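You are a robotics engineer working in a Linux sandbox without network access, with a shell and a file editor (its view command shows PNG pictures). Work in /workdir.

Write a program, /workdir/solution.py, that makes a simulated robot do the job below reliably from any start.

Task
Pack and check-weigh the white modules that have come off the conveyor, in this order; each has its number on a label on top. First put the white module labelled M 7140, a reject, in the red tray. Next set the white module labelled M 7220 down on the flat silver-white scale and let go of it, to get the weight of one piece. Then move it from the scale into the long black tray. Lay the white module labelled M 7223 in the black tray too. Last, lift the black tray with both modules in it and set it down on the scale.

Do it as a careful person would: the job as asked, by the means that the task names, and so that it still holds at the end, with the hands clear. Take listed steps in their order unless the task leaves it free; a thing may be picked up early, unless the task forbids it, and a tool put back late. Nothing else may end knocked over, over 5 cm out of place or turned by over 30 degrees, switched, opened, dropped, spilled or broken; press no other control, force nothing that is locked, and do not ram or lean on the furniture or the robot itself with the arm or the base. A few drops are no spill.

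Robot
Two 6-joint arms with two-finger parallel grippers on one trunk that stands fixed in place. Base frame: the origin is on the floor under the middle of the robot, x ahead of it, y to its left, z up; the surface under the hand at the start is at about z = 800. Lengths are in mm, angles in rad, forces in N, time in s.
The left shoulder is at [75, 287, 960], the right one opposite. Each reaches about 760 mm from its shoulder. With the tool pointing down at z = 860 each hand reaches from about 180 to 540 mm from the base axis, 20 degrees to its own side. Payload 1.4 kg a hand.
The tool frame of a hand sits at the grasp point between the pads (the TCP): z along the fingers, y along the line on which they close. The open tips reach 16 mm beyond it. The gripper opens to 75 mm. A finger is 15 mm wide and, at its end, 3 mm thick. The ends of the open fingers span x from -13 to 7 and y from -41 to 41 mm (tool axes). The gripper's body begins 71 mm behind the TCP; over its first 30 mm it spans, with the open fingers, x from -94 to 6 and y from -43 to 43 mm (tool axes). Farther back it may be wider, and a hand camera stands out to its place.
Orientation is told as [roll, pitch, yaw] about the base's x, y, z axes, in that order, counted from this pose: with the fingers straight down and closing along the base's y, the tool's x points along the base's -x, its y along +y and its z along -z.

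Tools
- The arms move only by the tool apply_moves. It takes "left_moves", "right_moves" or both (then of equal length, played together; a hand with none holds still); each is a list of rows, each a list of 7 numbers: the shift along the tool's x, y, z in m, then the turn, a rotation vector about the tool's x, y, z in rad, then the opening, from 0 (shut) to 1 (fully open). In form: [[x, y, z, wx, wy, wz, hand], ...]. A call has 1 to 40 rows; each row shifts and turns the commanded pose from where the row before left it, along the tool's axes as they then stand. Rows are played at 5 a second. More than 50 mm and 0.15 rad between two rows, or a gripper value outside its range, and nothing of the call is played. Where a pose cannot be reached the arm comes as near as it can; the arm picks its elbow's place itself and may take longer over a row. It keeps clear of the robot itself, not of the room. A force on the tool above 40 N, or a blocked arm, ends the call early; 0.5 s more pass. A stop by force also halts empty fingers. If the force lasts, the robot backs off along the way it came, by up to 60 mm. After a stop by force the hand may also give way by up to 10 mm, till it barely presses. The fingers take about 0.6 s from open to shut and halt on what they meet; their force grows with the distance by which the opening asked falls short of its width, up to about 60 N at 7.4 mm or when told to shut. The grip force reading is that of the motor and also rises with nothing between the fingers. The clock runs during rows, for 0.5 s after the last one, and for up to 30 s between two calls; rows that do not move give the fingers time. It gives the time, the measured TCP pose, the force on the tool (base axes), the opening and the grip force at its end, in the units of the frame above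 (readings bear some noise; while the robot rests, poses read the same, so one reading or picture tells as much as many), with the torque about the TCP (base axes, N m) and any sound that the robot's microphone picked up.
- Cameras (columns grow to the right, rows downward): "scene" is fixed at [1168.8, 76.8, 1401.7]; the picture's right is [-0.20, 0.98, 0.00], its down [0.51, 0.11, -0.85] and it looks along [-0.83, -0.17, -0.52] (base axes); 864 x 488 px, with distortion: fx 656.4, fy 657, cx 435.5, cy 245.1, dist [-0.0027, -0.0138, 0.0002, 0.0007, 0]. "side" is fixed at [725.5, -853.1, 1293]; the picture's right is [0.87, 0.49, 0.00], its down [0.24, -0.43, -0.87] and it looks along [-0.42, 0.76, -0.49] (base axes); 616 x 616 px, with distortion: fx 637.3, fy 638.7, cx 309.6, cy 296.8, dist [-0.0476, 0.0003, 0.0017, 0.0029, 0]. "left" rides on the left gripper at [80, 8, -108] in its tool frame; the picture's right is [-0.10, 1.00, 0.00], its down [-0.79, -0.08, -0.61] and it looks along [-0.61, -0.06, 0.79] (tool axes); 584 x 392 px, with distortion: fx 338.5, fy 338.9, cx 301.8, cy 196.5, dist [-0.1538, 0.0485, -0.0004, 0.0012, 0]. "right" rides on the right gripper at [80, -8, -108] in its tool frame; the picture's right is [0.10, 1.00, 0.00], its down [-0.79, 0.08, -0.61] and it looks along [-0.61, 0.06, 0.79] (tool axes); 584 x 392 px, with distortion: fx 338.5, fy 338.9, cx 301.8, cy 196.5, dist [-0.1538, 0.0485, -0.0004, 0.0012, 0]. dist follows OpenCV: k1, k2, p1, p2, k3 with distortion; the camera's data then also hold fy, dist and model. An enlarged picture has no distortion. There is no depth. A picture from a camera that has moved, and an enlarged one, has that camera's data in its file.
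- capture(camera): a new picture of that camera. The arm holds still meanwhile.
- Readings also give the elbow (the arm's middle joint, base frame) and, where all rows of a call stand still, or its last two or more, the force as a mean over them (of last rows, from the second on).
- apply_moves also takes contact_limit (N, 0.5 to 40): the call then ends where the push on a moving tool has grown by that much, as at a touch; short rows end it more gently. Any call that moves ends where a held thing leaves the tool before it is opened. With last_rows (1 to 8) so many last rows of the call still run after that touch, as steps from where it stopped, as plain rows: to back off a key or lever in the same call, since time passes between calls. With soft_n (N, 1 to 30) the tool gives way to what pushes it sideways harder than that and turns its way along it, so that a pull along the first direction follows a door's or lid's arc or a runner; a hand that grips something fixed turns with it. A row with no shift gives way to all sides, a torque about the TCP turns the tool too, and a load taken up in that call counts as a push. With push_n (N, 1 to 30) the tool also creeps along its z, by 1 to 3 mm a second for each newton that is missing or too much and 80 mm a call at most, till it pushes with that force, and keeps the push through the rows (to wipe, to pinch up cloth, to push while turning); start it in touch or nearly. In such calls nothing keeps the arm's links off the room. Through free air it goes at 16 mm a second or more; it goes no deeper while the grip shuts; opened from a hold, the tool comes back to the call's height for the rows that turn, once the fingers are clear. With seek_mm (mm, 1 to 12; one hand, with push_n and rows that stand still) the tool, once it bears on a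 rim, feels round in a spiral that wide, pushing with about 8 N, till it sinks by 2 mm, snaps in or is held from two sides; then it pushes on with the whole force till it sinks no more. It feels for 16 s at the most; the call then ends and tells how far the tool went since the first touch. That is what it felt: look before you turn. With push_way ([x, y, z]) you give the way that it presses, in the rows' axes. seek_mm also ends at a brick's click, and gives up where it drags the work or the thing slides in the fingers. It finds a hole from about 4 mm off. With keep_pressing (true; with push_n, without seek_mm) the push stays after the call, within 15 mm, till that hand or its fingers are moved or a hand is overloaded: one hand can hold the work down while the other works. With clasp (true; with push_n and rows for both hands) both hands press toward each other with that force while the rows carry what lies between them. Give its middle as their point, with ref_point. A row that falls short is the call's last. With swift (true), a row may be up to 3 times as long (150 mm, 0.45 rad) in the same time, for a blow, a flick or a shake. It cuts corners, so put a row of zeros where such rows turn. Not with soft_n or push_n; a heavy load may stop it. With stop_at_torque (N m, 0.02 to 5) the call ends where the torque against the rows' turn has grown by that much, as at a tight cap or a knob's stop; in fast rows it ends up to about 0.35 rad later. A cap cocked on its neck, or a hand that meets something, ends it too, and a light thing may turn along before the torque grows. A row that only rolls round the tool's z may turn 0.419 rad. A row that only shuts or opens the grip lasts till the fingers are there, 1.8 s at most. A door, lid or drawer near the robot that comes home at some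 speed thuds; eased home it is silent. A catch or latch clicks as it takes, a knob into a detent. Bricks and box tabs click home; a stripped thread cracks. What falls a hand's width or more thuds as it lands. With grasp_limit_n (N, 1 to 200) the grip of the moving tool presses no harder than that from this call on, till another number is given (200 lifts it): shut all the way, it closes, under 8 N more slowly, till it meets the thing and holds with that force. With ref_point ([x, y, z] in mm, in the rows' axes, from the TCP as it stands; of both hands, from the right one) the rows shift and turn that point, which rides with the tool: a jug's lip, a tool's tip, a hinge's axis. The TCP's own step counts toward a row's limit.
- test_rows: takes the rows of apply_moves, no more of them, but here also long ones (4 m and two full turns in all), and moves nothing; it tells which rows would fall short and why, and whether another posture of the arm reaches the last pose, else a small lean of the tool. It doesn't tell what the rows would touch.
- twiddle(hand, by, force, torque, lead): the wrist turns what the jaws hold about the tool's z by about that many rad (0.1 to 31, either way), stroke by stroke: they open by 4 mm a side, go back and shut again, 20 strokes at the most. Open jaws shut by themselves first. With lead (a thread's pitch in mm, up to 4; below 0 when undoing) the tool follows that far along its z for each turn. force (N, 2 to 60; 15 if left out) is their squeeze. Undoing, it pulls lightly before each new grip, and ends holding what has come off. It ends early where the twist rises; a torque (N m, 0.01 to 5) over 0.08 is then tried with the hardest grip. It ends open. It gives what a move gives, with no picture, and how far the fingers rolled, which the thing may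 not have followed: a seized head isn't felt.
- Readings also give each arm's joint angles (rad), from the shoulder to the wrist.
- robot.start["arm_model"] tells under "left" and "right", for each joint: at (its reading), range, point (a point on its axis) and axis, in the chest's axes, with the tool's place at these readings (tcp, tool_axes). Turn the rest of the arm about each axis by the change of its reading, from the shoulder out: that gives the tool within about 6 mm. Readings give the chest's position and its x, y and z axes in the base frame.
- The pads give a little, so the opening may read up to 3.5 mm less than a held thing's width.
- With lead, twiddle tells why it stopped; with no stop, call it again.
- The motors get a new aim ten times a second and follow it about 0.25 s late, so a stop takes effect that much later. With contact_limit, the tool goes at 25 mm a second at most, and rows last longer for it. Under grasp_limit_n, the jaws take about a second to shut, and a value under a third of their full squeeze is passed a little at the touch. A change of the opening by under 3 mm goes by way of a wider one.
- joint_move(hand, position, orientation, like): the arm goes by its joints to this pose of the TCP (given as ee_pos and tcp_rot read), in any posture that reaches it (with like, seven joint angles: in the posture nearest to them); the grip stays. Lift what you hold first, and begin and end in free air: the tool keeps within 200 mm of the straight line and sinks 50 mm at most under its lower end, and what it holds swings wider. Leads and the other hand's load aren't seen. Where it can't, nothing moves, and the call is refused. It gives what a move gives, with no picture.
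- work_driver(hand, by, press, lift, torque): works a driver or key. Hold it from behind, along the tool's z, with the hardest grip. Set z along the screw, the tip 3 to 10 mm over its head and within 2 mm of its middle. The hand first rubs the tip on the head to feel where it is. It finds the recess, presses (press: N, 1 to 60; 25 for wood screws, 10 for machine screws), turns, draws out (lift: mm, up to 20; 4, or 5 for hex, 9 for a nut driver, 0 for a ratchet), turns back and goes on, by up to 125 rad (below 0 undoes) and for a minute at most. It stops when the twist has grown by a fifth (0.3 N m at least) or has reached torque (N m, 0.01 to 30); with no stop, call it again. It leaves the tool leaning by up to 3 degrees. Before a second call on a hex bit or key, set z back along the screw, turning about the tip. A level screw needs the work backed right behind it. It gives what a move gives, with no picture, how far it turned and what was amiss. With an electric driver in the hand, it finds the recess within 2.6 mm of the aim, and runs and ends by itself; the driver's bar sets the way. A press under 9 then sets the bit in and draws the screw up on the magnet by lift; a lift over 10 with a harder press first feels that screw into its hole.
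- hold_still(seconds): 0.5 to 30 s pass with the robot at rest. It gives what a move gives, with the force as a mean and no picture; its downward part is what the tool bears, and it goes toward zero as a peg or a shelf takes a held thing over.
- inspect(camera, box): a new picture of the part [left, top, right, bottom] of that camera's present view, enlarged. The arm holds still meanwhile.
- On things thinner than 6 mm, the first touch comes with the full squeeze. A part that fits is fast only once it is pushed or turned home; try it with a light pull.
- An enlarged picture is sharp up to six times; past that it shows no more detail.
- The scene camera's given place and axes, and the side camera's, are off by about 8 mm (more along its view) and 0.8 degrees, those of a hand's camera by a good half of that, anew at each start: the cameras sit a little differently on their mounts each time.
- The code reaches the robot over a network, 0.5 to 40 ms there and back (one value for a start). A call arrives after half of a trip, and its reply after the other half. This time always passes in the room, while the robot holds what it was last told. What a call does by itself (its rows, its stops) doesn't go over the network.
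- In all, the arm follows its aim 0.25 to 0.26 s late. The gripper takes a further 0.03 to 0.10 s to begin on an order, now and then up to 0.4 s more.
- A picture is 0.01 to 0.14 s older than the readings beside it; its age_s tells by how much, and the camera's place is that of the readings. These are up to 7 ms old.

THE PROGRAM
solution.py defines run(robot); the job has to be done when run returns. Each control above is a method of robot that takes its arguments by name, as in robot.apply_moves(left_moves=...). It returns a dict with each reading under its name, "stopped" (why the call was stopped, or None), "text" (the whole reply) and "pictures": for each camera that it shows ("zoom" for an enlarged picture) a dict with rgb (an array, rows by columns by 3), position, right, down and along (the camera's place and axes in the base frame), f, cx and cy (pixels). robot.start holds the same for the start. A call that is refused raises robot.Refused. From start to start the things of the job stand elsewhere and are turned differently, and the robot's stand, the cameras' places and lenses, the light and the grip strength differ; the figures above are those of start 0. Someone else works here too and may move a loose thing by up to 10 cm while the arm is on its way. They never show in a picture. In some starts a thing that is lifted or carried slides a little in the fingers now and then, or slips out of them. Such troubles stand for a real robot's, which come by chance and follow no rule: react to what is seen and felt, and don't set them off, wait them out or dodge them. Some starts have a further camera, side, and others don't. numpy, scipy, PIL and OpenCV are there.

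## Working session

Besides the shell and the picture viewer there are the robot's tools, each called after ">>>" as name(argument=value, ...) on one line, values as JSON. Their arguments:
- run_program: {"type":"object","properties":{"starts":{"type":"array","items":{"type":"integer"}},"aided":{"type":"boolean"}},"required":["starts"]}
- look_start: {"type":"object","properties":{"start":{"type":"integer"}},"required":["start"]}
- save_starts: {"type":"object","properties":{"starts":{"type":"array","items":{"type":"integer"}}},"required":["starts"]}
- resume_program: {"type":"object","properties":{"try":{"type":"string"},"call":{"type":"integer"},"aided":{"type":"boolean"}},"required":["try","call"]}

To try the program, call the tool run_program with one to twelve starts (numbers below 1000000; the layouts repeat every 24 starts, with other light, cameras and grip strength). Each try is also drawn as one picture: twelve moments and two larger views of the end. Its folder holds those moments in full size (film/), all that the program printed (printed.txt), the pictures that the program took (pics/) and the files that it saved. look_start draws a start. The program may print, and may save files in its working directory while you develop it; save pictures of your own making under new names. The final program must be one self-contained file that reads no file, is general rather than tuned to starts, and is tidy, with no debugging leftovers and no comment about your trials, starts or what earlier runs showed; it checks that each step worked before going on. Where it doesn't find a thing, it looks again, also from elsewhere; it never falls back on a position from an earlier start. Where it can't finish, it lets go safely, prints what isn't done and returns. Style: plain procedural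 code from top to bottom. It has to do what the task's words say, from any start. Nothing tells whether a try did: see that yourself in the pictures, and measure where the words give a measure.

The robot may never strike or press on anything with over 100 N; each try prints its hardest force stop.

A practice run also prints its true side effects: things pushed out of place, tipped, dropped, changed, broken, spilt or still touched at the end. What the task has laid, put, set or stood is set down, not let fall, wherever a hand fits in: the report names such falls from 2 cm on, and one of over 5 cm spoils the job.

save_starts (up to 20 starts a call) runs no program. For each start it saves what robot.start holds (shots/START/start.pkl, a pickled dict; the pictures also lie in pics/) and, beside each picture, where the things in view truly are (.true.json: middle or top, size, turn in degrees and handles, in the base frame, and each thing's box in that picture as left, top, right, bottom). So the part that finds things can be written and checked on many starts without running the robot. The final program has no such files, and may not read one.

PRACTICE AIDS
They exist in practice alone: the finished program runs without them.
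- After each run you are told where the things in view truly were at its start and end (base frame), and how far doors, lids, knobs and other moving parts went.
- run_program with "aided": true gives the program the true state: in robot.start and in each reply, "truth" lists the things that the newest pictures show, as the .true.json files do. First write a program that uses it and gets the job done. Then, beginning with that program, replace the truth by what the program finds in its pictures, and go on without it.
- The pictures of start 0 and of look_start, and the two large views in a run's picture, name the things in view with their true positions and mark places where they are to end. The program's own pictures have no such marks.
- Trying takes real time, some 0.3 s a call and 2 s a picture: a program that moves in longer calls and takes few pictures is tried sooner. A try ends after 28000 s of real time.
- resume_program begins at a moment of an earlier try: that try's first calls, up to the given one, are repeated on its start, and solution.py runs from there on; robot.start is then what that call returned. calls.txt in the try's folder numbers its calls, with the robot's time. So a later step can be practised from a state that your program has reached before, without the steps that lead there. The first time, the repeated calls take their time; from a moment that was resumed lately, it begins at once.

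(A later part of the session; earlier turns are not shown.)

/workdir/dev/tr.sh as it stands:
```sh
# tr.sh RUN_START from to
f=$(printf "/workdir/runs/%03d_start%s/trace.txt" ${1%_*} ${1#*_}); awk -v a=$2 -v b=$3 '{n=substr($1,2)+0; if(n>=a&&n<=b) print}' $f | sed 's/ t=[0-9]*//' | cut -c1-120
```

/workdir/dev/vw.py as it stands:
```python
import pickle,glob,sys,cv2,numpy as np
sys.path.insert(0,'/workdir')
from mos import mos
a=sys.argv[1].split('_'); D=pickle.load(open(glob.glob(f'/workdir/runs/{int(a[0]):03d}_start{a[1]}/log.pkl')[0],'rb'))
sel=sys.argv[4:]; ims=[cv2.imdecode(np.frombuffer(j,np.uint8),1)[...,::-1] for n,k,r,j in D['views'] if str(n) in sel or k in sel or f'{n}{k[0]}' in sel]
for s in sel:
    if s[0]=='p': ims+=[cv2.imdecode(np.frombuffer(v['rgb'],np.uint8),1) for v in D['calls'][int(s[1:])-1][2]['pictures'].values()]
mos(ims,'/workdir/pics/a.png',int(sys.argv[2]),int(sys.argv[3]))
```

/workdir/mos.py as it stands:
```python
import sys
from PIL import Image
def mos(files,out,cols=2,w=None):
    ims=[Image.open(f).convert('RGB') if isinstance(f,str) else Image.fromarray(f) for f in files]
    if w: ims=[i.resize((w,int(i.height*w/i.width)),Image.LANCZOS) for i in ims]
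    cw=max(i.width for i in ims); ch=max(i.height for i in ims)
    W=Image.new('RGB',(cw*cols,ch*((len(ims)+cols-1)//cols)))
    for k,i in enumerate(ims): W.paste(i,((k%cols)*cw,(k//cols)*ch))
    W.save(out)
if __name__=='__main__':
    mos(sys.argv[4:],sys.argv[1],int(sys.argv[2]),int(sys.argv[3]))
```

>>> run_program(starts=[75,93,48,49,52,54,55,57,59,60,63,64])

```text
start 75: the program ran to its end; ended at 489 s after 284 calls; force stops 0; side effects: none; picture: runs/019_start75/film.png
truly, at the start (base frame, mm): radio module middle [441.0, -256.0, 815.0], turned -109.0 degrees; red reject tray top [608.0, -273.0, 804.0], turned -94.0 degrees; radio module middle [488.0, 122.0, 815.0], turned 16.0 degrees; kitchen scale pan top [548.0, 305.0, 818.0], turned -90.0 degrees; black parts tray top [630.0, 5.0, 804.0], turned -90.0 degrees; radio module middle [494.0, -76.0, 815.0], turned -16.0 degrees; parts tray middle [630.0, 5.0, 811.0], turned -90.0 degrees; kitchen scale tare button middle [444.0, 250.0, 819.0], slid to -0.0 (shut 0.0, open 2.0); kitchen scale middle [530.0, 305.0, 809.0], turned -90.0 degrees
truly, at the end (base frame, mm): radio module middle [601.0, -274.0, 819.0], turned 176.0 degrees; red reject tray top [608.0, -273.0, 804.0], turned -94.0 degrees; radio module middle [568.0, 369.0, 837.0], turned -1.0 degrees; kitchen scale pan top [548.0, 305.0, 818.0], turned -90.0 degrees; black parts tray top [562.0, 291.0, 822.0], turned -90.0 degrees; radio module middle [563.0, 215.0, 837.0], turned 1.0 degrees; parts tray middle [562.0, 291.0, 829.0], turned -90.0 degrees; kitchen scale tare button middle [444.0, 250.0, 819.0], slid to -0.0 (shut 0.0, open 2.0); kitchen scale middle [530.0, 305.0, 809.0], turned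 -90.0 degrees; reject tray middle [608.0, -273.0, 812.0], turned -94.0 degrees
truly, parts that move: kitchen scale tare button slides from 0 (shut) to 2 (open) mm: -0 at the start, -0 to -0 on the way, -0 at the end; firmware button slides from 0 (shut) to 4 (open) mm: -0 at the start, -0 to -0 on the way, -0 at the end; test button slides from 0 (shut) to 4 (open) mm: -0 at the start, -0 to -0 on the way, -0 at the end; belt direction switch turns from -25 (shut) to 25 (open) degrees: -25 at the start, -25 to -25 on the way, -25 at the end; belt stop button slides from 0 (shut) to 4 (open) mm: -0 at the start, -0 to -0 on the way, -0 at the end; belt start button slides from 0 (shut) to 4 (open) mm: -0 at the start, -0 to -0 on the way, -0 at the end; shuttle switch turns from -25 (shut) to 25 (open) degrees: -25 at the start, -25 to -25 on the way, -25 at the end; main switch turns from 0 (shut) to 90 (open) degrees: 90 at the start, 90 to 90 on the way, 90 at the end
27 setback: module M 7140 was not where it had been
284 END t 489.4 cpu 73

start 93: the program ran to its end; ended at 374 s after 216 calls; force stops 0; side effects: none; picture: runs/019_start93/film.png
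truly, at the start (base frame, mm): radio module middle [484.0, -90.0, 815.0], turned -96.0 degrees; red reject tray top [593.0, -180.0, 804.0], turned 96.0 degrees; radio module middle [464.0, 206.0, 815.0], turned 105.0 degrees; kitchen scale pan top [548.0, 427.0, 818.0], turned -90.0 degrees; black parts tray top [651.0, 140.0, 804.0], turned 93.0 degrees; radio module middle [501.0, 69.0, 815.0], turned -81.0 degrees; parts tray middle [651.0, 140.0, 811.0], turned 93.0 degrees; kitchen scale tare button middle [444.0, 372.0, 819.0], slid to -0.0 (shut 0.0, open 2.0); kitchen scale middle [530.0, 427.0, 809.0], turned -90.0 degrees; reject tray middle [593.0, -180.0, 812.0], turned 96.0 degrees
truly, at the end (base frame, mm): radio module middle [591.0, -182.0, 819.0], turned -175.0 degrees; red reject tray top [592.0, -180.0, 804.0], turned 96.0 degrees; radio module middle [553.0, 505.0, 837.0], turned -179.0 degrees; kitchen scale pan top [548.0, 427.0, 818.0], turned -90.0 degrees; black parts tray top [556.0, 431.0, 822.0], turned 91.0 degrees; radio module middle [553.0, 351.0, 837.0], turned -1.0 degrees; parts tray middle [556.0, 431.0, 829.0], turned 91.0 degrees; kitchen scale tare button middle [444.0, 372.0, 819.0], slid to -0.0 (shut 0.0, open 2.0); kitchen scale middle [530.0, 427.0, 809.0], turned -90.0 degrees; reject tray middle [592.0, -180.0, 812.0], turned 96.0 degrees
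truly, parts that move: kitchen scale tare button slides from 0 (shut) to 2 (open) mm: -0 at the start, -0 to -0 on the way, -0 at the end; firmware button slides from 0 (shut) to 4 (open) mm: -0 at the start, -0 to -0 on the way, -0 at the end; belt direction switch turns from -25 (shut) to 25 (open) degrees: -25 at the start, -25 to -25 on the way, -25 at the end; belt stop button slides from 0 (shut) to 4 (open) mm: -0 at the start, -0 to -0 on the way, -0 at the end; belt start button slides from 0 (shut) to 4 (open) mm: -0 at the start, -0 to -0 on the way, -0 at the end; main switch turns from 0 (shut) to 90 (open) degrees: 90 at the start, 90 to 90 on the way, 90 at the end; shuttle switch turns from -25 (shut) to 25 (open) degrees: -25 at the start, -25 to -25 on the way, -25 at the end; reset button slides from 0 (shut) to 4 (open) mm: -0 at the start, -0 to -0 on the way, -0 at the end
216 END t 373.8 cpu 55

start 48: the program ran to its end; ended at 357 s after 212 calls; force stops 0; side effects: none; picture: runs/019_start48/film.png
truly, at the start (base frame, mm): radio module middle [376.0, -161.0, 815.0], turned 169.0 degrees; red reject tray top [434.0, -403.0, 804.0], turned -54.0 degrees; radio module middle [405.0, 103.0, 815.0], turned -121.0 degrees; kitchen scale pan top [448.0, 264.0, 818.0], turned -90.0 degrees; black parts tray top [566.0, -34.0, 804.0], turned 100.0 degrees; radio module middle [390.0, -38.0, 815.0], turned 158.0 degrees; parts tray middle [566.0, -34.0, 811.0], turned 100.0 degrees; kitchen scale tare button middle [344.0, 209.0, 819.0], slid to -0.0 (shut 0.0, open 2.0); kitchen scale middle [430.0, 264.0, 809.0], turned -90.0 degrees; reject tray middle [434.0, -403.0, 812.0], turned -54.0 degrees; belt direction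 switch middle [628.0, 350.0, 886.0], turned to -25.0 degrees (shut -25.0, open 25.0); firmware button middle [635.0, -345.0, 833.0], slid to -0.0 (shut 0.0, open 4.0); belt stop button middle [640.0, 410.0, 868.0], slid to -0.0 (shut 0.0, open 4.0)
truly, at the end (base frame, mm): radio module middle [430.0, -404.0, 819.0], turned 126.0 degrees; red reject tray top [434.0, -403.0, 804.0], turned -54.0 degrees; radio module middle [448.0, 344.0, 837.0], turned 179.0 degrees; kitchen scale pan top [448.0, 264.0, 818.0], turned -90.0 degrees; black parts tray top [461.0, 267.0, 822.0], turned 91.0 degrees; radio module middle [449.0, 197.0, 837.0], turned -180.0 degrees; parts tray middle [461.0, 267.0, 829.0], turned 91.0 degrees; kitchen scale tare button middle [344.0, 209.0, 819.0], slid to -0.0 (shut 0.0, open 2.0); reject tray middle [434.0, -403.0, 812.0], turned -54.0 degrees; kitchen scale middle [430.0, 264.0, 809.0], turned -90.0 degrees; belt direction switch middle [628.0, 350.0, 886.0], turned to -25.0 degrees (shut -25.0, open 25.0); belt stop button middle [640.0, 410.0, 868.0], slid to -0.0 (shut 0.0, open 4.0); belt start button middle [640.0, 465.0, 868.0], slid to -0.0 (shut 0.0, open 4.0); firmware button middle [635.0, -345.0, 833.0], slid to -0.0 (shut 0.0, open 4.0); main switch middle [645.0, 535.0, 874.0], turned to 90.0 degrees (shut 0.0, open 90.0)
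truly, parts that move: kitchen scale tare button slides from 0 (shut) to 2 (open) mm: -0 at the start, -0 to -0 on the way, -0 at the end; belt direction switch turns from -25 (shut) to 25 (open) degrees: -25 at the start, -25 to -25 on the way, -25 at the end; firmware button slides from 0 (shut) to 4 (open) mm: -0 at the start, -0 to -0 on the way, -0 at the end; belt stop button slides from 0 (shut) to 4 (open) mm: -0 at the start, -0 to -0 on the way, -0 at the end; belt start button slides from 0 (shut) to 4 (open) mm: -0 at the start, -0 to -0 on the way, -0 at the end; main switch turns from 0 (shut) to 90 (open) degrees: 90 at the start, 90 to 90 on the way, 90 at the end; shuttle switch turns from -25 (shut) to 25 (open) degrees: -25 at the start, -25 to -25 on the way, -25 at the end; reset button slides from 0 (shut) to 4 (open) mm: -0 at the start, -0 to -0 on the way, -0 at the end
212 END t 357.1 cpu 48

start 49: the program ran to its end; ended at 429 s after 237 calls; force stops 0; side effects: none; picture: runs/019_start49/film.png
truly, at the start (base frame, mm): radio module middle [405.0, -381.0, 815.0], turned -69.0 degrees; red reject tray top [552.0, -359.0, 804.0], turned 104.0 degrees; radio module middle [431.0, 47.0, 815.0], turned -107.0 degrees; kitchen scale pan top [498.0, 218.0, 818.0], turned -90.0 degrees; black parts tray top [586.0, -67.0, 804.0], turned 91.0 degrees; radio module middle [438.0, -98.0, 815.0], turned 144.0 degrees; parts tray middle [586.0, -67.0, 811.0], turned 91.0 degrees; kitchen scale tare button middle [394.0, 163.0, 819.0], slid to -0.0 (shut 0.0, open 2.0); kitchen scale middle [480.0, 218.0, 809.0], turned -90.0 degrees; reject tray middle [552.0, -359.0, 812.0], turned 104.0 degrees
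truly, at the end (base frame, mm): radio module middle [547.0, -359.0, 819.0], turned 14.0 degrees; red reject tray top [552.0, -359.0, 804.0], turned 104.0 degrees; radio module middle [510.0, 287.0, 837.0], turned -1.0 degrees; kitchen scale pan top [498.0, 218.0, 818.0], turned -90.0 degrees; black parts tray top [513.0, 211.0, 822.0], turned 89.0 degrees; radio module middle [506.0, 133.0, 837.0], turned 178.0 degrees; parts tray middle [513.0, 211.0, 829.0], turned 89.0 degrees; kitchen scale tare button middle [394.0, 163.0, 819.0], slid to -0.0 (shut 0.0, open 2.0); kitchen scale middle [480.0, 218.0, 809.0], turned -90.0 degrees; reject tray middle [552.0, -359.0, 812.0], turned 104.0 degrees; belt direction switch middle [678.0, 300.0, 886.0], turned to -25.0 degrees (shut -25.0, open 25.0)
truly, parts that move: kitchen scale tare button slides from 0 (shut) to 2 (open) mm: -0 at the start, -0 to -0 on the way, -0 at the end; belt direction switch turns from -25 (shut) to 25 (open) degrees: -25 at the start, -25 to -25 on the way, -25 at the end; firmware button slides from 0 (shut) to 4 (open) mm: -0 at the start, -0 to -0 on the way, -0 at the end; test button slides from 0 (shut) to 4 (open) mm: -0 at the start, -0 to -0 on the way, -0 at the end; belt stop button slides from 0 (shut) to 4 (open) mm: -0 at the start, -0 to -0 on the way, -0 at the end; belt start button slides from 0 (shut) to 4 (open) mm: -0 at the start, -0 to -0 on the way, -0 at the end; shuttle switch turns from -25 (shut) to 25 (open) degrees: -25 at the start, -25 to -25 on the way, -25 at the end; main switch turns from 0 (shut) to 90 (open) degrees: 90 at the start, 90 to 90 on the way, 90 at the end
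237 END t 429.2 cpu 59

start 52: the program ran to its end; ended at 483 s after 280 calls; force stops 0; side effects: none; picture: runs/019_start52/film.png
truly, at the start (base frame, mm): radio module middle [436.0, -144.0, 815.0], turned -114.0 degrees; red reject tray top [632.0, -96.0, 804.0], turned -91.0 degrees; radio module middle [463.0, 213.0, 815.0], turned -104.0 degrees; kitchen scale pan top [548.0, 443.0, 818.0], turned -90.0 degrees; black parts tray top [630.0, 143.0, 804.0], turned -90.0 degrees; radio module middle [480.0, 93.0, 815.0], turned 0.0 degrees; parts tray middle [630.0, 143.0, 811.0], turned -90.0 degrees; kitchen scale tare button middle [444.0, 388.0, 819.0], slid to -0.0 (shut 0.0, open 2.0); kitchen scale middle [530.0, 443.0, 809.0], turned -90.0 degrees; belt direction switch middle [728.0, 350.0, 886.0], turned to -25.0 degrees (shut -25.0, open 25.0)
truly, at the end (base frame, mm): radio module middle [639.0, -95.0, 819.0], turned 175.0 degrees; red reject tray top [632.0, -96.0, 804.0], turned -91.0 degrees; radio module middle [542.0, 524.0, 837.0], turned 0.0 degrees; kitchen scale pan top [548.0, 443.0, 818.0], turned -90.0 degrees; black parts tray top [556.0, 447.0, 822.0], turned -90.0 degrees; radio module middle [552.0, 368.0, 837.0], turned 1.0 degrees; parts tray middle [556.0, 447.0, 829.0], turned -90.0 degrees; kitchen scale tare button middle [444.0, 388.0, 819.0], slid to -0.0 (shut 0.0, open 2.0); kitchen scale middle [530.0, 443.0, 809.0], turned -90.0 degrees
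truly, parts that move: kitchen scale tare button slides from 0 (shut) to 2 (open) mm: -0 at the start, -0 to -0 on the way, -0 at the end; belt direction switch turns from -25 (shut) to 25 (open) degrees: -25 at the start, -25 to -25 on the way, -25 at the end; firmware button slides from 0 (shut) to 4 (open) mm: -0 at the start, -0 to -0 on the way, -0 at the end; belt stop button slides from 0 (shut) to 4 (open) mm: -0 at the start, -0 to -0 on the way, -0 at the end; belt start button slides from 0 (shut) to 4 (open) mm: -0 at the start, -0 to -0 on the way, -0 at the end; main switch turns from 0 (shut) to 90 (open) degrees: 90 at the start, 90 to 90 on the way, 90 at the end; shuttle switch turns from -25 (shut) to 25 (open) degrees: -25 at the start, -25 to -25 on the way, -25 at the end; reset button slides from 0 (shut) to 4 (open) mm: -0 at the start, -0 to -0 on the way, -0 at the end
24 setback: module M 7140 was not where it had been
170 setback: module M 7223 was not where it had been
182 setback: module M 7223 was not where it had been
280 END t 483.3 cpu 90

start 54: the program ran to its end; ended at 428 s after 243 calls; force stops 0; side effects: none; picture: runs/019_start54/film.png
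truly, at the start (base frame, mm): radio module middle [440.0, -246.0, 815.0], turned 89.0 degrees; red reject tray top [501.0, -398.0, 804.0], turned -1.0 degrees; radio module middle [422.0, 23.0, 815.0], turned 12.0 degrees; kitchen scale pan top [498.0, 215.0, 818.0], turned -90.0 degrees; black parts tray top [580.0, -85.0, 804.0], turned -90.0 degrees; radio module middle [435.0, -92.0, 815.0], turned -105.0 degrees; parts tray middle [580.0, -85.0, 811.0], turned -90.0 degrees; kitchen scale tare button middle [394.0, 160.0, 819.0], slid to -0.0 (shut 0.0, open 2.0); reject tray middle [501.0, -398.0, 812.0], turned -1.0 degrees; kitchen scale middle [480.0, 215.0, 809.0], turned -90.0 degrees; firmware button middle [685.0, -395.0, 833.0], slid to -0.0 (shut 0.0, open 4.0)
truly, at the end (base frame, mm): radio module middle [499.0, -400.0, 819.0], turned -1.0 degrees; red reject tray top [501.0, -398.0, 804.0], turned -1.0 degrees; radio module middle [504.0, 286.0, 837.0], turned 0.0 degrees; kitchen scale pan top [498.0, 215.0, 818.0], turned -90.0 degrees; black parts tray top [508.0, 210.0, 822.0], turned -90.0 degrees; radio module middle [509.0, 132.0, 837.0], turned 179.0 degrees; parts tray middle [508.0, 210.0, 829.0], turned -90.0 degrees; kitchen scale tare button middle [394.0, 160.0, 819.0], slid to -0.0 (shut 0.0, open 2.0); reject tray middle [501.0, -398.0, 812.0], turned -1.0 degrees; kitchen scale middle [480.0, 215.0, 809.0], turned -90.0 degrees; belt direction switch middle [678.0, 300.0, 886.0], turned to -25.0 degrees (shut -25.0, open 25.0)
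truly, parts that move: kitchen scale tare button slides from 0 (shut) to 2 (open) mm: -0 at the start, -0 to -0 on the way, -0 at the end; firmware button slides from 0 (shut) to 4 (open) mm: -0 at the start, -0 to -0 on the way, -0 at the end; belt direction switch turns from -25 (shut) to 25 (open) degrees: -25 at the start, -25 to -25 on the way, -25 at the end; test button slides from 0 (shut) to 4 (open) mm: -0 at the start, -0 to -0 on the way, -0 at the end; lid a lever turns from -25 (shut) to 25 (open) degrees: 25 at the start, 25 to 25 on the way, 25 at the end; belt stop button slides from 0 (shut) to 4 (open) mm: -0 at the start, -0 to -0 on the way, -0 at the end; belt start button slides from 0 (shut) to 4 (open) mm: -0 at the start, -0 to -0 on the way, -0 at the end; shuttle switch turns from -25 (shut) to 25 (open) degrees: -25 at the start, -25 to -25 on the way, -25 at the end
243 END t 428.4 cpu 56

start 55: the program ran to its end; ended at 365 s after 209 calls; force stops 0; side effects: none; picture: runs/019_start55/film.png
truly, at the start (base frame, mm): radio module middle [391.0, -163.0, 815.0], turned 98.0 degrees; red reject tray top [510.0, -153.0, 804.0], turned -90.0 degrees; radio module middle [341.0, 210.0, 815.0], turned -77.0 degrees; kitchen scale pan top [448.0, 407.0, 818.0], turned -90.0 degrees; black parts tray top [563.0, 100.0, 804.0], turned 99.0 degrees; radio module middle [395.0, 30.0, 815.0], turned 34.0 degrees; parts tray middle [563.0, 100.0, 811.0], turned 99.0 degrees; kitchen scale tare button middle [344.0, 352.0, 819.0], slid to -0.0 (shut 0.0, open 2.0); kitchen scale middle [430.0, 407.0, 809.0], turned -90.0 degrees; belt direction switch middle [628.0, 300.0, 886.0], turned to -25.0 degrees (shut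 -25.0, open 25.0); belt stop button middle [640.0, 360.0, 868.0], slid to -0.0 (shut 0.0, open 4.0); belt start button middle [640.0, 415.0, 868.0], slid to -0.0 (shut 0.0, open 4.0); shuttle switch middle [703.0, 300.0, 886.0], turned to -25.0 degrees (shut -25.0, open 25.0); firmware button middle [635.0, -395.0, 833.0], slid to -0.0 (shut 0.0, open 4.0); reject tray middle [510.0, -153.0, 812.0], turned -90.0 degrees; reset button middle [712.0, 360.0, 868.0], slid to -0.0 (shut 0.0, open 4.0)
truly, at the end (base frame, mm): radio module middle [508.0, -155.0, 819.0], turned 0.0 degrees; red reject tray top [510.0, -153.0, 804.0], turned -90.0 degrees; radio module middle [456.0, 491.0, 837.0], turned 1.0 degrees; kitchen scale pan top [448.0, 407.0, 818.0], turned -90.0 degrees; black parts tray top [460.0, 417.0, 822.0], turned 90.0 degrees; radio module middle [459.0, 338.0, 837.0], turned 0.0 degrees; parts tray middle [460.0, 417.0, 829.0], turned 90.0 degrees; kitchen scale tare button middle [344.0, 352.0, 819.0], slid to -0.0 (shut 0.0, open 2.0); kitchen scale middle [430.0, 407.0, 809.0], turned -90.0 degrees; belt direction switch middle [628.0, 300.0, 886.0], turned to -25.0 degrees (shut -25.0, open 25.0); reject tray middle [510.0, -153.0, 812.0], turned -90.0 degrees; belt stop button middle [640.0, 360.0, 868.0], slid to -0.0 (shut 0.0, open 4.0); belt start button middle [640.0, 415.0, 868.0], slid to -0.0 (shut 0.0, open 4.0); main switch middle [645.0, 485.0, 874.0], turned to 90.0 degrees (shut 0.0, open 90.0); firmware button middle [635.0, -395.0, 833.0], slid to -0.0 (shut 0.0, open 4.0)
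truly, parts that move: kitchen scale tare button slides from 0 (shut) to 2 (open) mm: -0 at the start, -0 to -0 on the way, -0 at the end; belt direction switch turns from -25 (shut) to 25 (open) degrees: -25 at the start, -25 to -25 on the way, -25 at the end; belt stop button slides from 0 (shut) to 4 (open) mm: -0 at the start, -0 to -0 on the way, -0 at the end; belt start button slides from 0 (shut) to 4 (open) mm: -0 at the start, -0 to -0 on the way, -0 at the end; shuttle switch turns from -25 (shut) to 25 (open) degrees: -25 at the start, -25 to -25 on the way, -25 at the end; firmware button slides from 0 (shut) to 4 (open) mm: -0 at the start, -0 to -0 on the way, -0 at the end; reset button slides from 0 (shut) to 4 (open) mm: -0 at the start, -0 to -0 on the way, -0 at the end; main switch turns from 0 (shut) to 90 (open) degrees: 90 at the start, 90 to 90 on the way, 90 at the end
209 END t 364.8 cpu 50

start 57: the program ran to its end; ended at 419 s after 231 calls; force stops 0; side effects: none; picture: runs/019_start57/film.png
truly, at the start (base frame, mm): radio module middle [422.0, -287.0, 815.0], turned 110.0 degrees; red reject tray top [561.0, -317.0, 804.0], turned 83.0 degrees; radio module middle [391.0, 96.0, 815.0], turned 79.0 degrees; kitchen scale pan top [498.0, 269.0, 818.0], turned -90.0 degrees; black parts tray top [608.0, -31.0, 804.0], turned -90.0 degrees; radio module middle [431.0, -37.0, 815.0], turned 64.0 degrees; parts tray middle [608.0, -31.0, 811.0], turned -90.0 degrees; kitchen scale tare button middle [394.0, 214.0, 819.0], slid to -0.0 (shut 0.0, open 2.0); kitchen scale middle [480.0, 269.0, 809.0], turned -90.0 degrees; reject tray middle [561.0, -317.0, 812.0], turned 83.0 degrees; belt direction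 switch middle [678.0, 350.0, 886.0], turned to -25.0 degrees (shut -25.0, open 25.0)
truly, at the end (base frame, mm): radio module middle [557.0, -323.0, 819.0], turned 173.0 degrees; red reject tray top [560.0, -323.0, 804.0], turned 83.0 degrees; radio module middle [503.0, 337.0, 837.0], turned -180.0 degrees; kitchen scale pan top [498.0, 269.0, 818.0], turned -90.0 degrees; black parts tray top [507.0, 263.0, 822.0], turned -89.0 degrees; radio module middle [511.0, 188.0, 837.0], turned 2.0 degrees; parts tray middle [507.0, 263.0, 829.0], turned -89.0 degrees; kitchen scale tare button middle [394.0, 214.0, 819.0], slid to -0.0 (shut 0.0, open 2.0); kitchen scale middle [480.0, 269.0, 809.0], turned -90.0 degrees; reject tray middle [560.0, -323.0, 812.0], turned 83.0 degrees; belt direction switch middle [678.0, 350.0, 886.0], turned to -25.0 degrees (shut -25.0, open 25.0)
truly, parts that move: kitchen scale tare button slides from 0 (shut) to 2 (open) mm: -0 at the start, -0 to -0 on the way, -0 at the end; belt direction switch turns from -25 (shut) to 25 (open) degrees: -25 at the start, -25 to -25 on the way, -25 at the end; firmware button slides from 0 (shut) to 4 (open) mm: -0 at the start, -0 to -0 on the way, -0 at the end; test button slides from 0 (shut) to 4 (open) mm: -0 at the start, -0 to -0 on the way, -0 at the end; lid a lever turns from -25 (shut) to 25 (open) degrees: 25 at the start, 25 to 25 on the way, 25 at the end; belt stop button slides from 0 (shut) to 4 (open) mm: -0 at the start, -0 to -0 on the way, -0 at the end; belt start button slides from 0 (shut) to 4 (open) mm: -0 at the start, -0 to -0 on the way, -0 at the end; shuttle switch turns from -25 (shut) to 25 (open) degrees: -25 at the start, -25 to -25 on the way, -25 at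 the end
231 END t 418.6 cpu 53

start 59: the program ran to its end; ended at 425 s after 241 calls; force stops 0; side effects: none; picture: runs/019_start59/film.png
truly, at the start (base frame, mm): radio module middle [399.0, -128.0, 815.0], turned 86.0 degrees; red reject tray top [513.0, -294.0, 804.0], turned 3.0 degrees; radio module middle [397.0, 148.0, 815.0], turned -170.0 degrees; kitchen scale pan top [466.0, 330.0, 818.0], turned -90.0 degrees; black parts tray top [548.0, 30.0, 804.0], turned -90.0 degrees; radio module middle [416.0, 22.0, 815.0], turned -80.0 degrees; parts tray middle [548.0, 30.0, 811.0], turned -90.0 degrees; kitchen scale tare button middle [362.0, 275.0, 819.0], slid to -0.0 (shut 0.0, open 2.0); reject tray middle [513.0, -294.0, 812.0], turned 3.0 degrees; kitchen scale middle [448.0, 330.0, 809.0], turned -90.0 degrees
truly, at the end (base frame, mm): radio module middle [511.0, -297.0, 819.0], turned 3.0 degrees; red reject tray top [513.0, -294.0, 804.0], turned 3.0 degrees; radio module middle [477.0, 408.0, 837.0], turned -179.0 degrees; kitchen scale pan top [466.0, 330.0, 818.0], turned -90.0 degrees; black parts tray top [478.0, 333.0, 822.0], turned -89.0 degrees; radio module middle [476.0, 255.0, 837.0], turned -179.0 degrees; parts tray middle [478.0, 333.0, 829.0], turned -89.0 degrees; kitchen scale tare button middle [362.0, 275.0, 819.0], slid to -0.0 (shut 0.0, open 2.0); kitchen scale middle [448.0, 330.0, 809.0], turned -90.0 degrees; reject tray middle [513.0, -294.0, 812.0], turned 3.0 degrees; belt direction switch middle [678.0, 300.0, 886.0], turned to -25.0 degrees (shut -25.0, open 25.0)
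truly, parts that move: kitchen scale tare button slides from 0 (shut) to 2 (open) mm: -0 at the start, -0 to -0 on the way, -0 at the end; belt direction switch turns from -25 (shut) to 25 (open) degrees: -25 at the start, -25 to -25 on the way, -25 at the end; firmware button slides from 0 (shut) to 4 (open) mm: -0 at the start, -0 to -0 on the way, -0 at the end; belt stop button slides from 0 (shut) to 4 (open) mm: -0 at the start, -0 to -0 on the way, -0 at the end; belt start button slides from 0 (shut) to 4 (open) mm: -0 at the start, -0 to -0 on the way, -0 at the end; main switch turns from 0 (shut) to 90 (open) degrees: 90 at the start, 90 to 90 on the way, 90 at the end; shuttle switch turns from -25 (shut) to 25 (open) degrees: -25 at the start, -25 to -25 on the way, -25 at the end; reset button slides from 0 (shut) to 4 (open) mm: -0 at the start, -0 to -0 on the way, -0 at the end
68 setback: stopped in row 14 (left hand): the held thing left the tool; the commanded pose is now the measured one
77 setback: module M 7220 needs another grasp
241 END t 424.6 cpu 62

start 60: the program ran to its end; ended at 366 s after 222 calls; force stops 0; side effects: none; picture: runs/019_start60/film.png
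truly, at the start (base frame, mm): radio module middle [404.0, -252.0, 815.0], turned 160.0 degrees; red reject tray top [559.0, -187.0, 804.0], turned 94.0 degrees; radio module middle [401.0, 115.0, 815.0], turned 146.0 degrees; kitchen scale pan top [498.0, 362.0, 818.0], turned -90.0 degrees; black parts tray top [580.0, 62.0, 804.0], turned -90.0 degrees; radio module middle [430.0, 12.0, 815.0], turned 0.0 degrees; parts tray middle [580.0, 62.0, 811.0], turned -90.0 degrees; kitchen scale tare button middle [394.0, 307.0, 819.0], slid to -0.0 (shut 0.0, open 2.0); reject tray middle [559.0, -187.0, 812.0], turned 94.0 degrees; kitchen scale middle [480.0, 362.0, 809.0], turned -90.0 degrees; belt direction switch middle [678.0, 300.0, 886.0], turned to -25.0 degrees (shut -25.0, open 25.0)
truly, at the end (base frame, mm): radio module middle [559.0, -189.0, 819.0], turned -176.0 degrees; red reject tray top [559.0, -187.0, 804.0], turned 94.0 degrees; radio module middle [496.0, 441.0, 837.0], turned -179.0 degrees; kitchen scale pan top [498.0, 362.0, 818.0], turned -90.0 degrees; black parts tray top [508.0, 367.0, 822.0], turned -90.0 degrees; radio module middle [501.0, 293.0, 837.0], turned 0.0 degrees; parts tray middle [508.0, 367.0, 829.0], turned -90.0 degrees; kitchen scale tare button middle [394.0, 307.0, 819.0], slid to -0.0 (shut 0.0, open 2.0); kitchen scale middle [480.0, 362.0, 809.0], turned -90.0 degrees; reject tray middle [559.0, -187.0, 812.0], turned 94.0 degrees; belt direction switch middle [678.0, 300.0, 886.0], turned to -25.0 degrees (shut -25.0, open 25.0); belt stop button middle [690.0, 360.0, 868.0], slid to -0.0 (shut 0.0, open 4.0)
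truly, parts that move: kitchen scale tare button slides from 0 (shut) to 2 (open) mm: -0 at the start, -0 to -0 on the way, -0 at the end; belt direction switch turns from -25 (shut) to 25 (open) degrees: -25 at the start, -25 to -25 on the way, -25 at the end; firmware button slides from 0 (shut) to 4 (open) mm: -0 at the start, -0 to -0 on the way, -0 at the end; belt stop button slides from 0 (shut) to 4 (open) mm: -0 at the start, -0 to -0 on the way, -0 at the end; belt start button slides from 0 (shut) to 4 (open) mm: -0 at the start, -0 to -0 on the way, -0 at the end; main switch turns from 0 (shut) to 90 (open) degrees: 90 at the start, 90 to 90 on the way, 90 at the end; shuttle switch turns from -25 (shut) to 25 (open) degrees: -25 at the start, -25 to -25 on the way, -25 at the end; reset button slides from 0 (shut) to 4 (open) mm: -0 at the start, -0 to -0 on the way, -0 at the end
222 END t 366.4 cpu 56

start 63: the program ran to its end; ended at 512 s after 301 calls; force stops 0; side effects: none; picture: runs/019_start63/film.png
truly, at the start (base frame, mm): radio module middle [365.0, -324.0, 815.0], turned -6.0 degrees; red reject tray top [504.0, -350.0, 804.0], turned 177.0 degrees; radio module middle [378.0, 70.0, 815.0], turned -82.0 degrees; kitchen scale pan top [448.0, 224.0, 818.0], turned -90.0 degrees; black parts tray top [533.0, -107.0, 805.0], turned -99.0 degrees; radio module middle [378.0, -87.0, 815.0], turned 59.0 degrees; parts tray middle [533.0, -107.0, 812.0], turned -99.0 degrees; kitchen scale tare button middle [344.0, 169.0, 819.0], slid to -0.0 (shut 0.0, open 2.0); kitchen scale middle [430.0, 224.0, 809.0], turned -90.0 degrees; reject tray middle [504.0, -350.0, 812.0], turned 177.0 degrees
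truly, at the end (base frame, mm): radio module middle [505.0, -352.0, 819.0], turned -3.0 degrees; red reject tray top [504.0, -350.0, 804.0], turned 177.0 degrees; radio module middle [461.0, 297.0, 837.0], turned -3.0 degrees; kitchen scale pan top [448.0, 224.0, 818.0], turned -90.0 degrees; black parts tray top [455.0, 221.0, 822.0], turned -90.0 degrees; radio module middle [463.0, 144.0, 837.0], turned 0.0 degrees; parts tray middle [455.0, 221.0, 829.0], turned -90.0 degrees; kitchen scale tare button middle [344.0, 169.0, 819.0], slid to -0.0 (shut 0.0, open 2.0); kitchen scale middle [430.0, 224.0, 809.0], turned -90.0 degrees; reject tray middle [504.0, -350.0, 812.0], turned 177.0 degrees; belt direction switch middle [628.0, 300.0, 886.0], turned to -25.0 degrees (shut -25.0, open 25.0); belt stop button middle [640.0, 360.0, 868.0], slid to -0.0 (shut 0.0, open 4.0); belt start button middle [640.0, 415.0, 868.0], slid to -0.0 (shut 0.0, open 4.0); firmware button middle [635.0, -395.0, 833.0], slid to -0.0 (shut 0.0, open 4.0)
truly, parts that move: kitchen scale tare button slides from 0 (shut) to 2 (open) mm: -0 at the start, -0 to -0 on the way, -0 at the end; belt direction switch turns from -25 (shut) to 25 (open) degrees: -25 at the start, -25 to -25 on the way, -25 at the end; belt stop button slides from 0 (shut) to 4 (open) mm: -0 at the start, -0 to -0 on the way, -0 at the end; belt start button slides from 0 (shut) to 4 (open) mm: -0 at the start, -0 to -0 on the way, -0 at the end; main switch turns from 0 (shut) to 90 (open) degrees: 90 at the start, 90 to 90 on the way, 90 at the end; firmware button slides from 0 (shut) to 4 (open) mm: -0 at the start, -0 to -0 on the way, -0 at the end; test button slides from 0 (shut) to 4 (open) mm: -0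 at the start, -0 to -0 on the way, -0 at the end; shuttle switch turns from -25 (shut) to 25 (open) degrees: -25 at the start, -25 to -25 on the way, -25 at the end
229 setback: stopped in row 11 (left hand): the held thing left the tool; the commanded pose is now the measured one
301 END t 511.7 cpu 68

start 64: the program ran to its end; ended at 456 s after 255 calls; force stops 0; side effects: none; picture: runs/019_start64/film.png
truly, at the start (base frame, mm): radio module middle [411.0, -259.0, 815.0], turned 164.0 degrees; red reject tray top [557.0, -402.0, 804.0], turned 11.0 degrees; radio module middle [425.0, 29.0, 815.0], turned -77.0 degrees; kitchen scale pan top [498.0, 265.0, 818.0], turned -90.0 degrees; black parts tray top [596.0, -73.0, 804.0], turned -105.0 degrees; radio module middle [425.0, -101.0, 815.0], turned -85.0 degrees; parts tray middle [596.0, -73.0, 811.0], turned -105.0 degrees; kitchen scale tare button middle [394.0, 210.0, 819.0], slid to -0.0 (shut 0.0, open 2.0); reject tray middle [557.0, -402.0, 812.0], turned 11.0 degrees; kitchen scale middle [480.0, 265.0, 809.0], turned -90.0 degrees; firmware button middle [685.0, -395.0, 833.0], slid to -0.0 (shut 0.0, open 4.0)
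truly, at the end (base frame, mm): radio module middle [551.0, -404.0, 819.0], turned -169.0 degrees; red reject tray top [557.0, -402.0, 804.0], turned 11.0 degrees; radio module middle [513.0, 329.0, 837.0], turned -2.0 degrees; kitchen scale pan top [498.0, 265.0, 818.0], turned -90.0 degrees; black parts tray top [511.0, 254.0, 822.0], turned -91.0 degrees; radio module middle [504.0, 173.0, 837.0], turned 179.0 degrees; parts tray middle [511.0, 254.0, 829.0], turned -91.0 degrees; kitchen scale tare button middle [394.0, 210.0, 819.0], slid to -0.0 (shut 0.0, open 2.0); kitchen scale middle [480.0, 265.0, 809.0], turned -90.0 degrees; reject tray middle [557.0, -402.0, 812.0], turned 11.0 degrees; belt direction switch middle [678.0, 300.0, 886.0], turned to -25.0 degrees (shut -25.0, open 25.0)
truly, parts that move: kitchen scale tare button slides from 0 (shut) to 2 (open) mm: -0 at the start, -0 to -0 on the way, -0 at the end; firmware button slides from 0 (shut) to 4 (open) mm: -0 at the start, -0 to -0 on the way, -0 at the end; test button slides from 0 (shut) to 4 (open) mm: -0 at the start, -0 to -0 on the way, -0 at the end; lid a lever turns from -25 (shut) to 25 (open) degrees: 25 at the start, 25 to 25 on the way, 25 at the end; lid b lever turns from -25 (shut) to 25 (open) degrees: 25 at the start, 25 to 25 on the way, 25 at the end; belt direction switch turns from -25 (shut) to 25 (open) degrees: -25 at the start, -25 to -25 on the way, -25 at the end; belt stop button slides from 0 (shut) to 4 (open) mm: -0 at the start, -0 to -0 on the way, -0 at the end; belt start button slides from 0 (shut) to 4 (open) mm: -0 at the start, -0 to -0 on the way, -0 at the end
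255 END t 456.4 cpu 63
```

```bash
cd /workdir/dev; sh tr.sh 19_52 14 36 | grep -v "^.*place"; echo; sh tr.sh 19_52 160 200| grep -v "^.*place"; echo; sh tr.sh 19_75 18 40| grep -v "^.*place"; echo; sh tr.sh 19_63 218 275; grep -h touch ../runs/019_*/trace.txt | awk '{print $4}' | sort -n | tr '\n' ' '; python3 vw.py 19_52 4 440 20m 23m 163m 166m 178m 181m 190m
```

```text
[14]    -> red [656, -110, 809] -95 
[17]    -> red [630, -109, 807] -96 
[17] PICK 7140 right lean 40 [16, 0, 22]
[20] module 7140 NONE
[24]    -> 7140 [481, -99, 800] -112 
[24] spot scene ['7140']
[24] ### setback: module M 7140 was not where it had been
[28]    -> red [655, -112, 813] -93 
[28] PICK 7140 right lean 45 [30, 0, 22]
[32] module 7140 r0.75 s0.75 v1.00 tilt [-2.1, -1.0]
[32]    -> 7140 [510, -88, 798] -117 
[35] module 7140 r0.67 s0.73 v1.00 tilt [0.4, -0.8]
[35]    -> 7140 [508, -81, 795] -116 

[161]    -> black [626, 141, 803] 93 
[161] PICK 7223 left lean 40 [0, 0, 22]
[165] module 7223 NONE
[170]    -> 7223 [455, 82, 800] 1 
[170] spot scene ['7223']
[170] ### setback: module M 7223 was not where it had been
[174]    -> black [626, 142, 802] 93 
[174] PICK 7223 left lean 40 [0, 0, 22]
[177] module 7223 NONE
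[182]    -> 7223 [485, 121, 800] 0 
[182] spot side ['7223']
[182] ### setback: module M 7223 was not where it had been
[186]    -> black [626, 143, 803] 93 
[186] PICK 7223 left lean 40 [0, 0, 22]
[189] module 7223 r0.63 s0.70 v1.00 tilt [-0.4, 1.0]
[189]    -> 7223 [484, 90, 805] 2 
[192] module 7223 r0.75 s0.76 v0.96 tilt [-0.3, 0.1]
[192]    -> 7223 [481, 87, 806] 2 
[195] module 7223 r0.73 s0.73 v1.00 tilt [0.2, 0.1]
[195]    -> 7223 [482, 88, 806] 2 
[197] hold 7223 61.5 tool in thing [-0.7, 0.0, 23.7]

[20] module 7140 r0.78 s0.78 v1.00 tilt [0.5, -0.3]
[20]    -> 7140 [443, -248, 796] -103 
[23] module 7140 NONE
[27]    -> 7140 [448, -222, 800] -107 
[27] spot scene ['7140']
[27] ### setback: module M 7140 was not where it had been
[31]    -> red [600, -263, 803] 92 
[31] PICK 7140 right lean 25 [0, 0, 22]
[34] module 7140 r0.77 s0.77 v1.00 tilt [2.3, -1.0]
[34]    -> 7140 [471, -203, 796] -101 
[37] module 7140 r0.78 s0.78 v1.00 tilt [0.6, -0.1]
[37]    -> 7140 [473, -204, 796] -101 
[40] module 7140 r0.81 s0.81 v1.00 tilt [0.0, -0.0]
[40]    -> 7140 [475, -205, 796] -101 

[223] touch -11.3 xy [3, -4] F [-2.5, 3.0, 1.8]
[224] hold black 3.8 tool in thing [-5.2, 61.6, 12.4]
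[228] seat [-5.2, 61.6, 12.4] lean 17.3 w 3.8 z 875.8
[229] ### setback: stopped in row 11 (left hand): the held thing left the tool; the commanded pose is now the measured o
[230]    -> black [450, -13, 818] 84 
[235] place scale r0.74 s0.79 v0.81 tilt [0.1, 0.6] shift [-1, 2, -1]
[235]    -> scale [433, 222, 797] -2 
[238] place black r0.56 s0.69 v0.71 tilt [0.1, -1.6] shift [-18, -38, -9]
[238]    -> black [429, -51, 807] 82 
[241] place black r0.68 s0.72 v0.82 tilt [-0.3, 0.0] shift [2, -2, 0]
[241]    -> black [430, -52, 808] 82 
[244] module 7220 r0.83 s0.85 v0.93 tilt [0.6, 1.6]
[244]    -> 7220 [452, 27, 806] -11 
[244] place black r0.61 s0.72 v0.44 tilt [0.1, 0.4] shift [0, 6, -2]
[244]    -> black [431, -46, 806] 82 
[248] module 7223 r0.81 s0.81 v1.00 tilt [1.3, 1.1]
[248]    -> 7223 [434, -122, 803] -2 
[248] place black r0.68 s0.85 v0.24 tilt [0.6, 0.6] shift [-6, 1, 0]
[248]    -> black [424, -46, 806] 87 
[248] PINCH left lean 12 [0, 64, 22]
[252] place black r0.63 s0.69 v0.53 tilt [0.3, -0.1] shift [8, -1, 7]
[252]    -> black [432, -47, 812] 82 
[258] place black r0.72 s0.81 v0.42 tilt [0.0, -0.1] shift [1, 0, -1]
[258]    -> black [433, -47, 811] 82 
[268] touch -8.3 xy [2, -4] F [1.1, -1.1, 4.3]
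[269] hold black 3.7 tool in thing [-3.4, 61.3, 15.0]
[274] seat [-3.4, 61.3, 15.0] lean 13.2 w 3.7 z 880.8
-11.3 -10.5 -9.2 -9.2 -9.0 -8.9 -8.7 -8.7 -8.5 -8.4 -8.3 -8.3 -7.8 -7.6 -7.5 -7.4 -7.3 -7.2 -7.2 -7.1 -7.1 -7.0 -6.9 -6.9 -6.7 -6.6 -6.6 -6.5 -6.5 -6.3 -6.2 -6.2 -6.2 -5.8 -5.5 -5.2 -5.0 -4.6 -4.3 -4.0 -3.7 -3.6 -3.5 -3.5 -2.9 -2.6 -2.4 -2.2 -2.2 -1.8 -1.7 -0.9 -0.6 -0.5 -0.1 -0.0 0.0 0.0 0.5 0.5 0.6 0.6 0.8 0.8 1.0 1.2 1.3 1.4 1.4 1.5 1.6 1.9 2.2 2.3 4.0 4.0 4.9 5.5 7.7 
```

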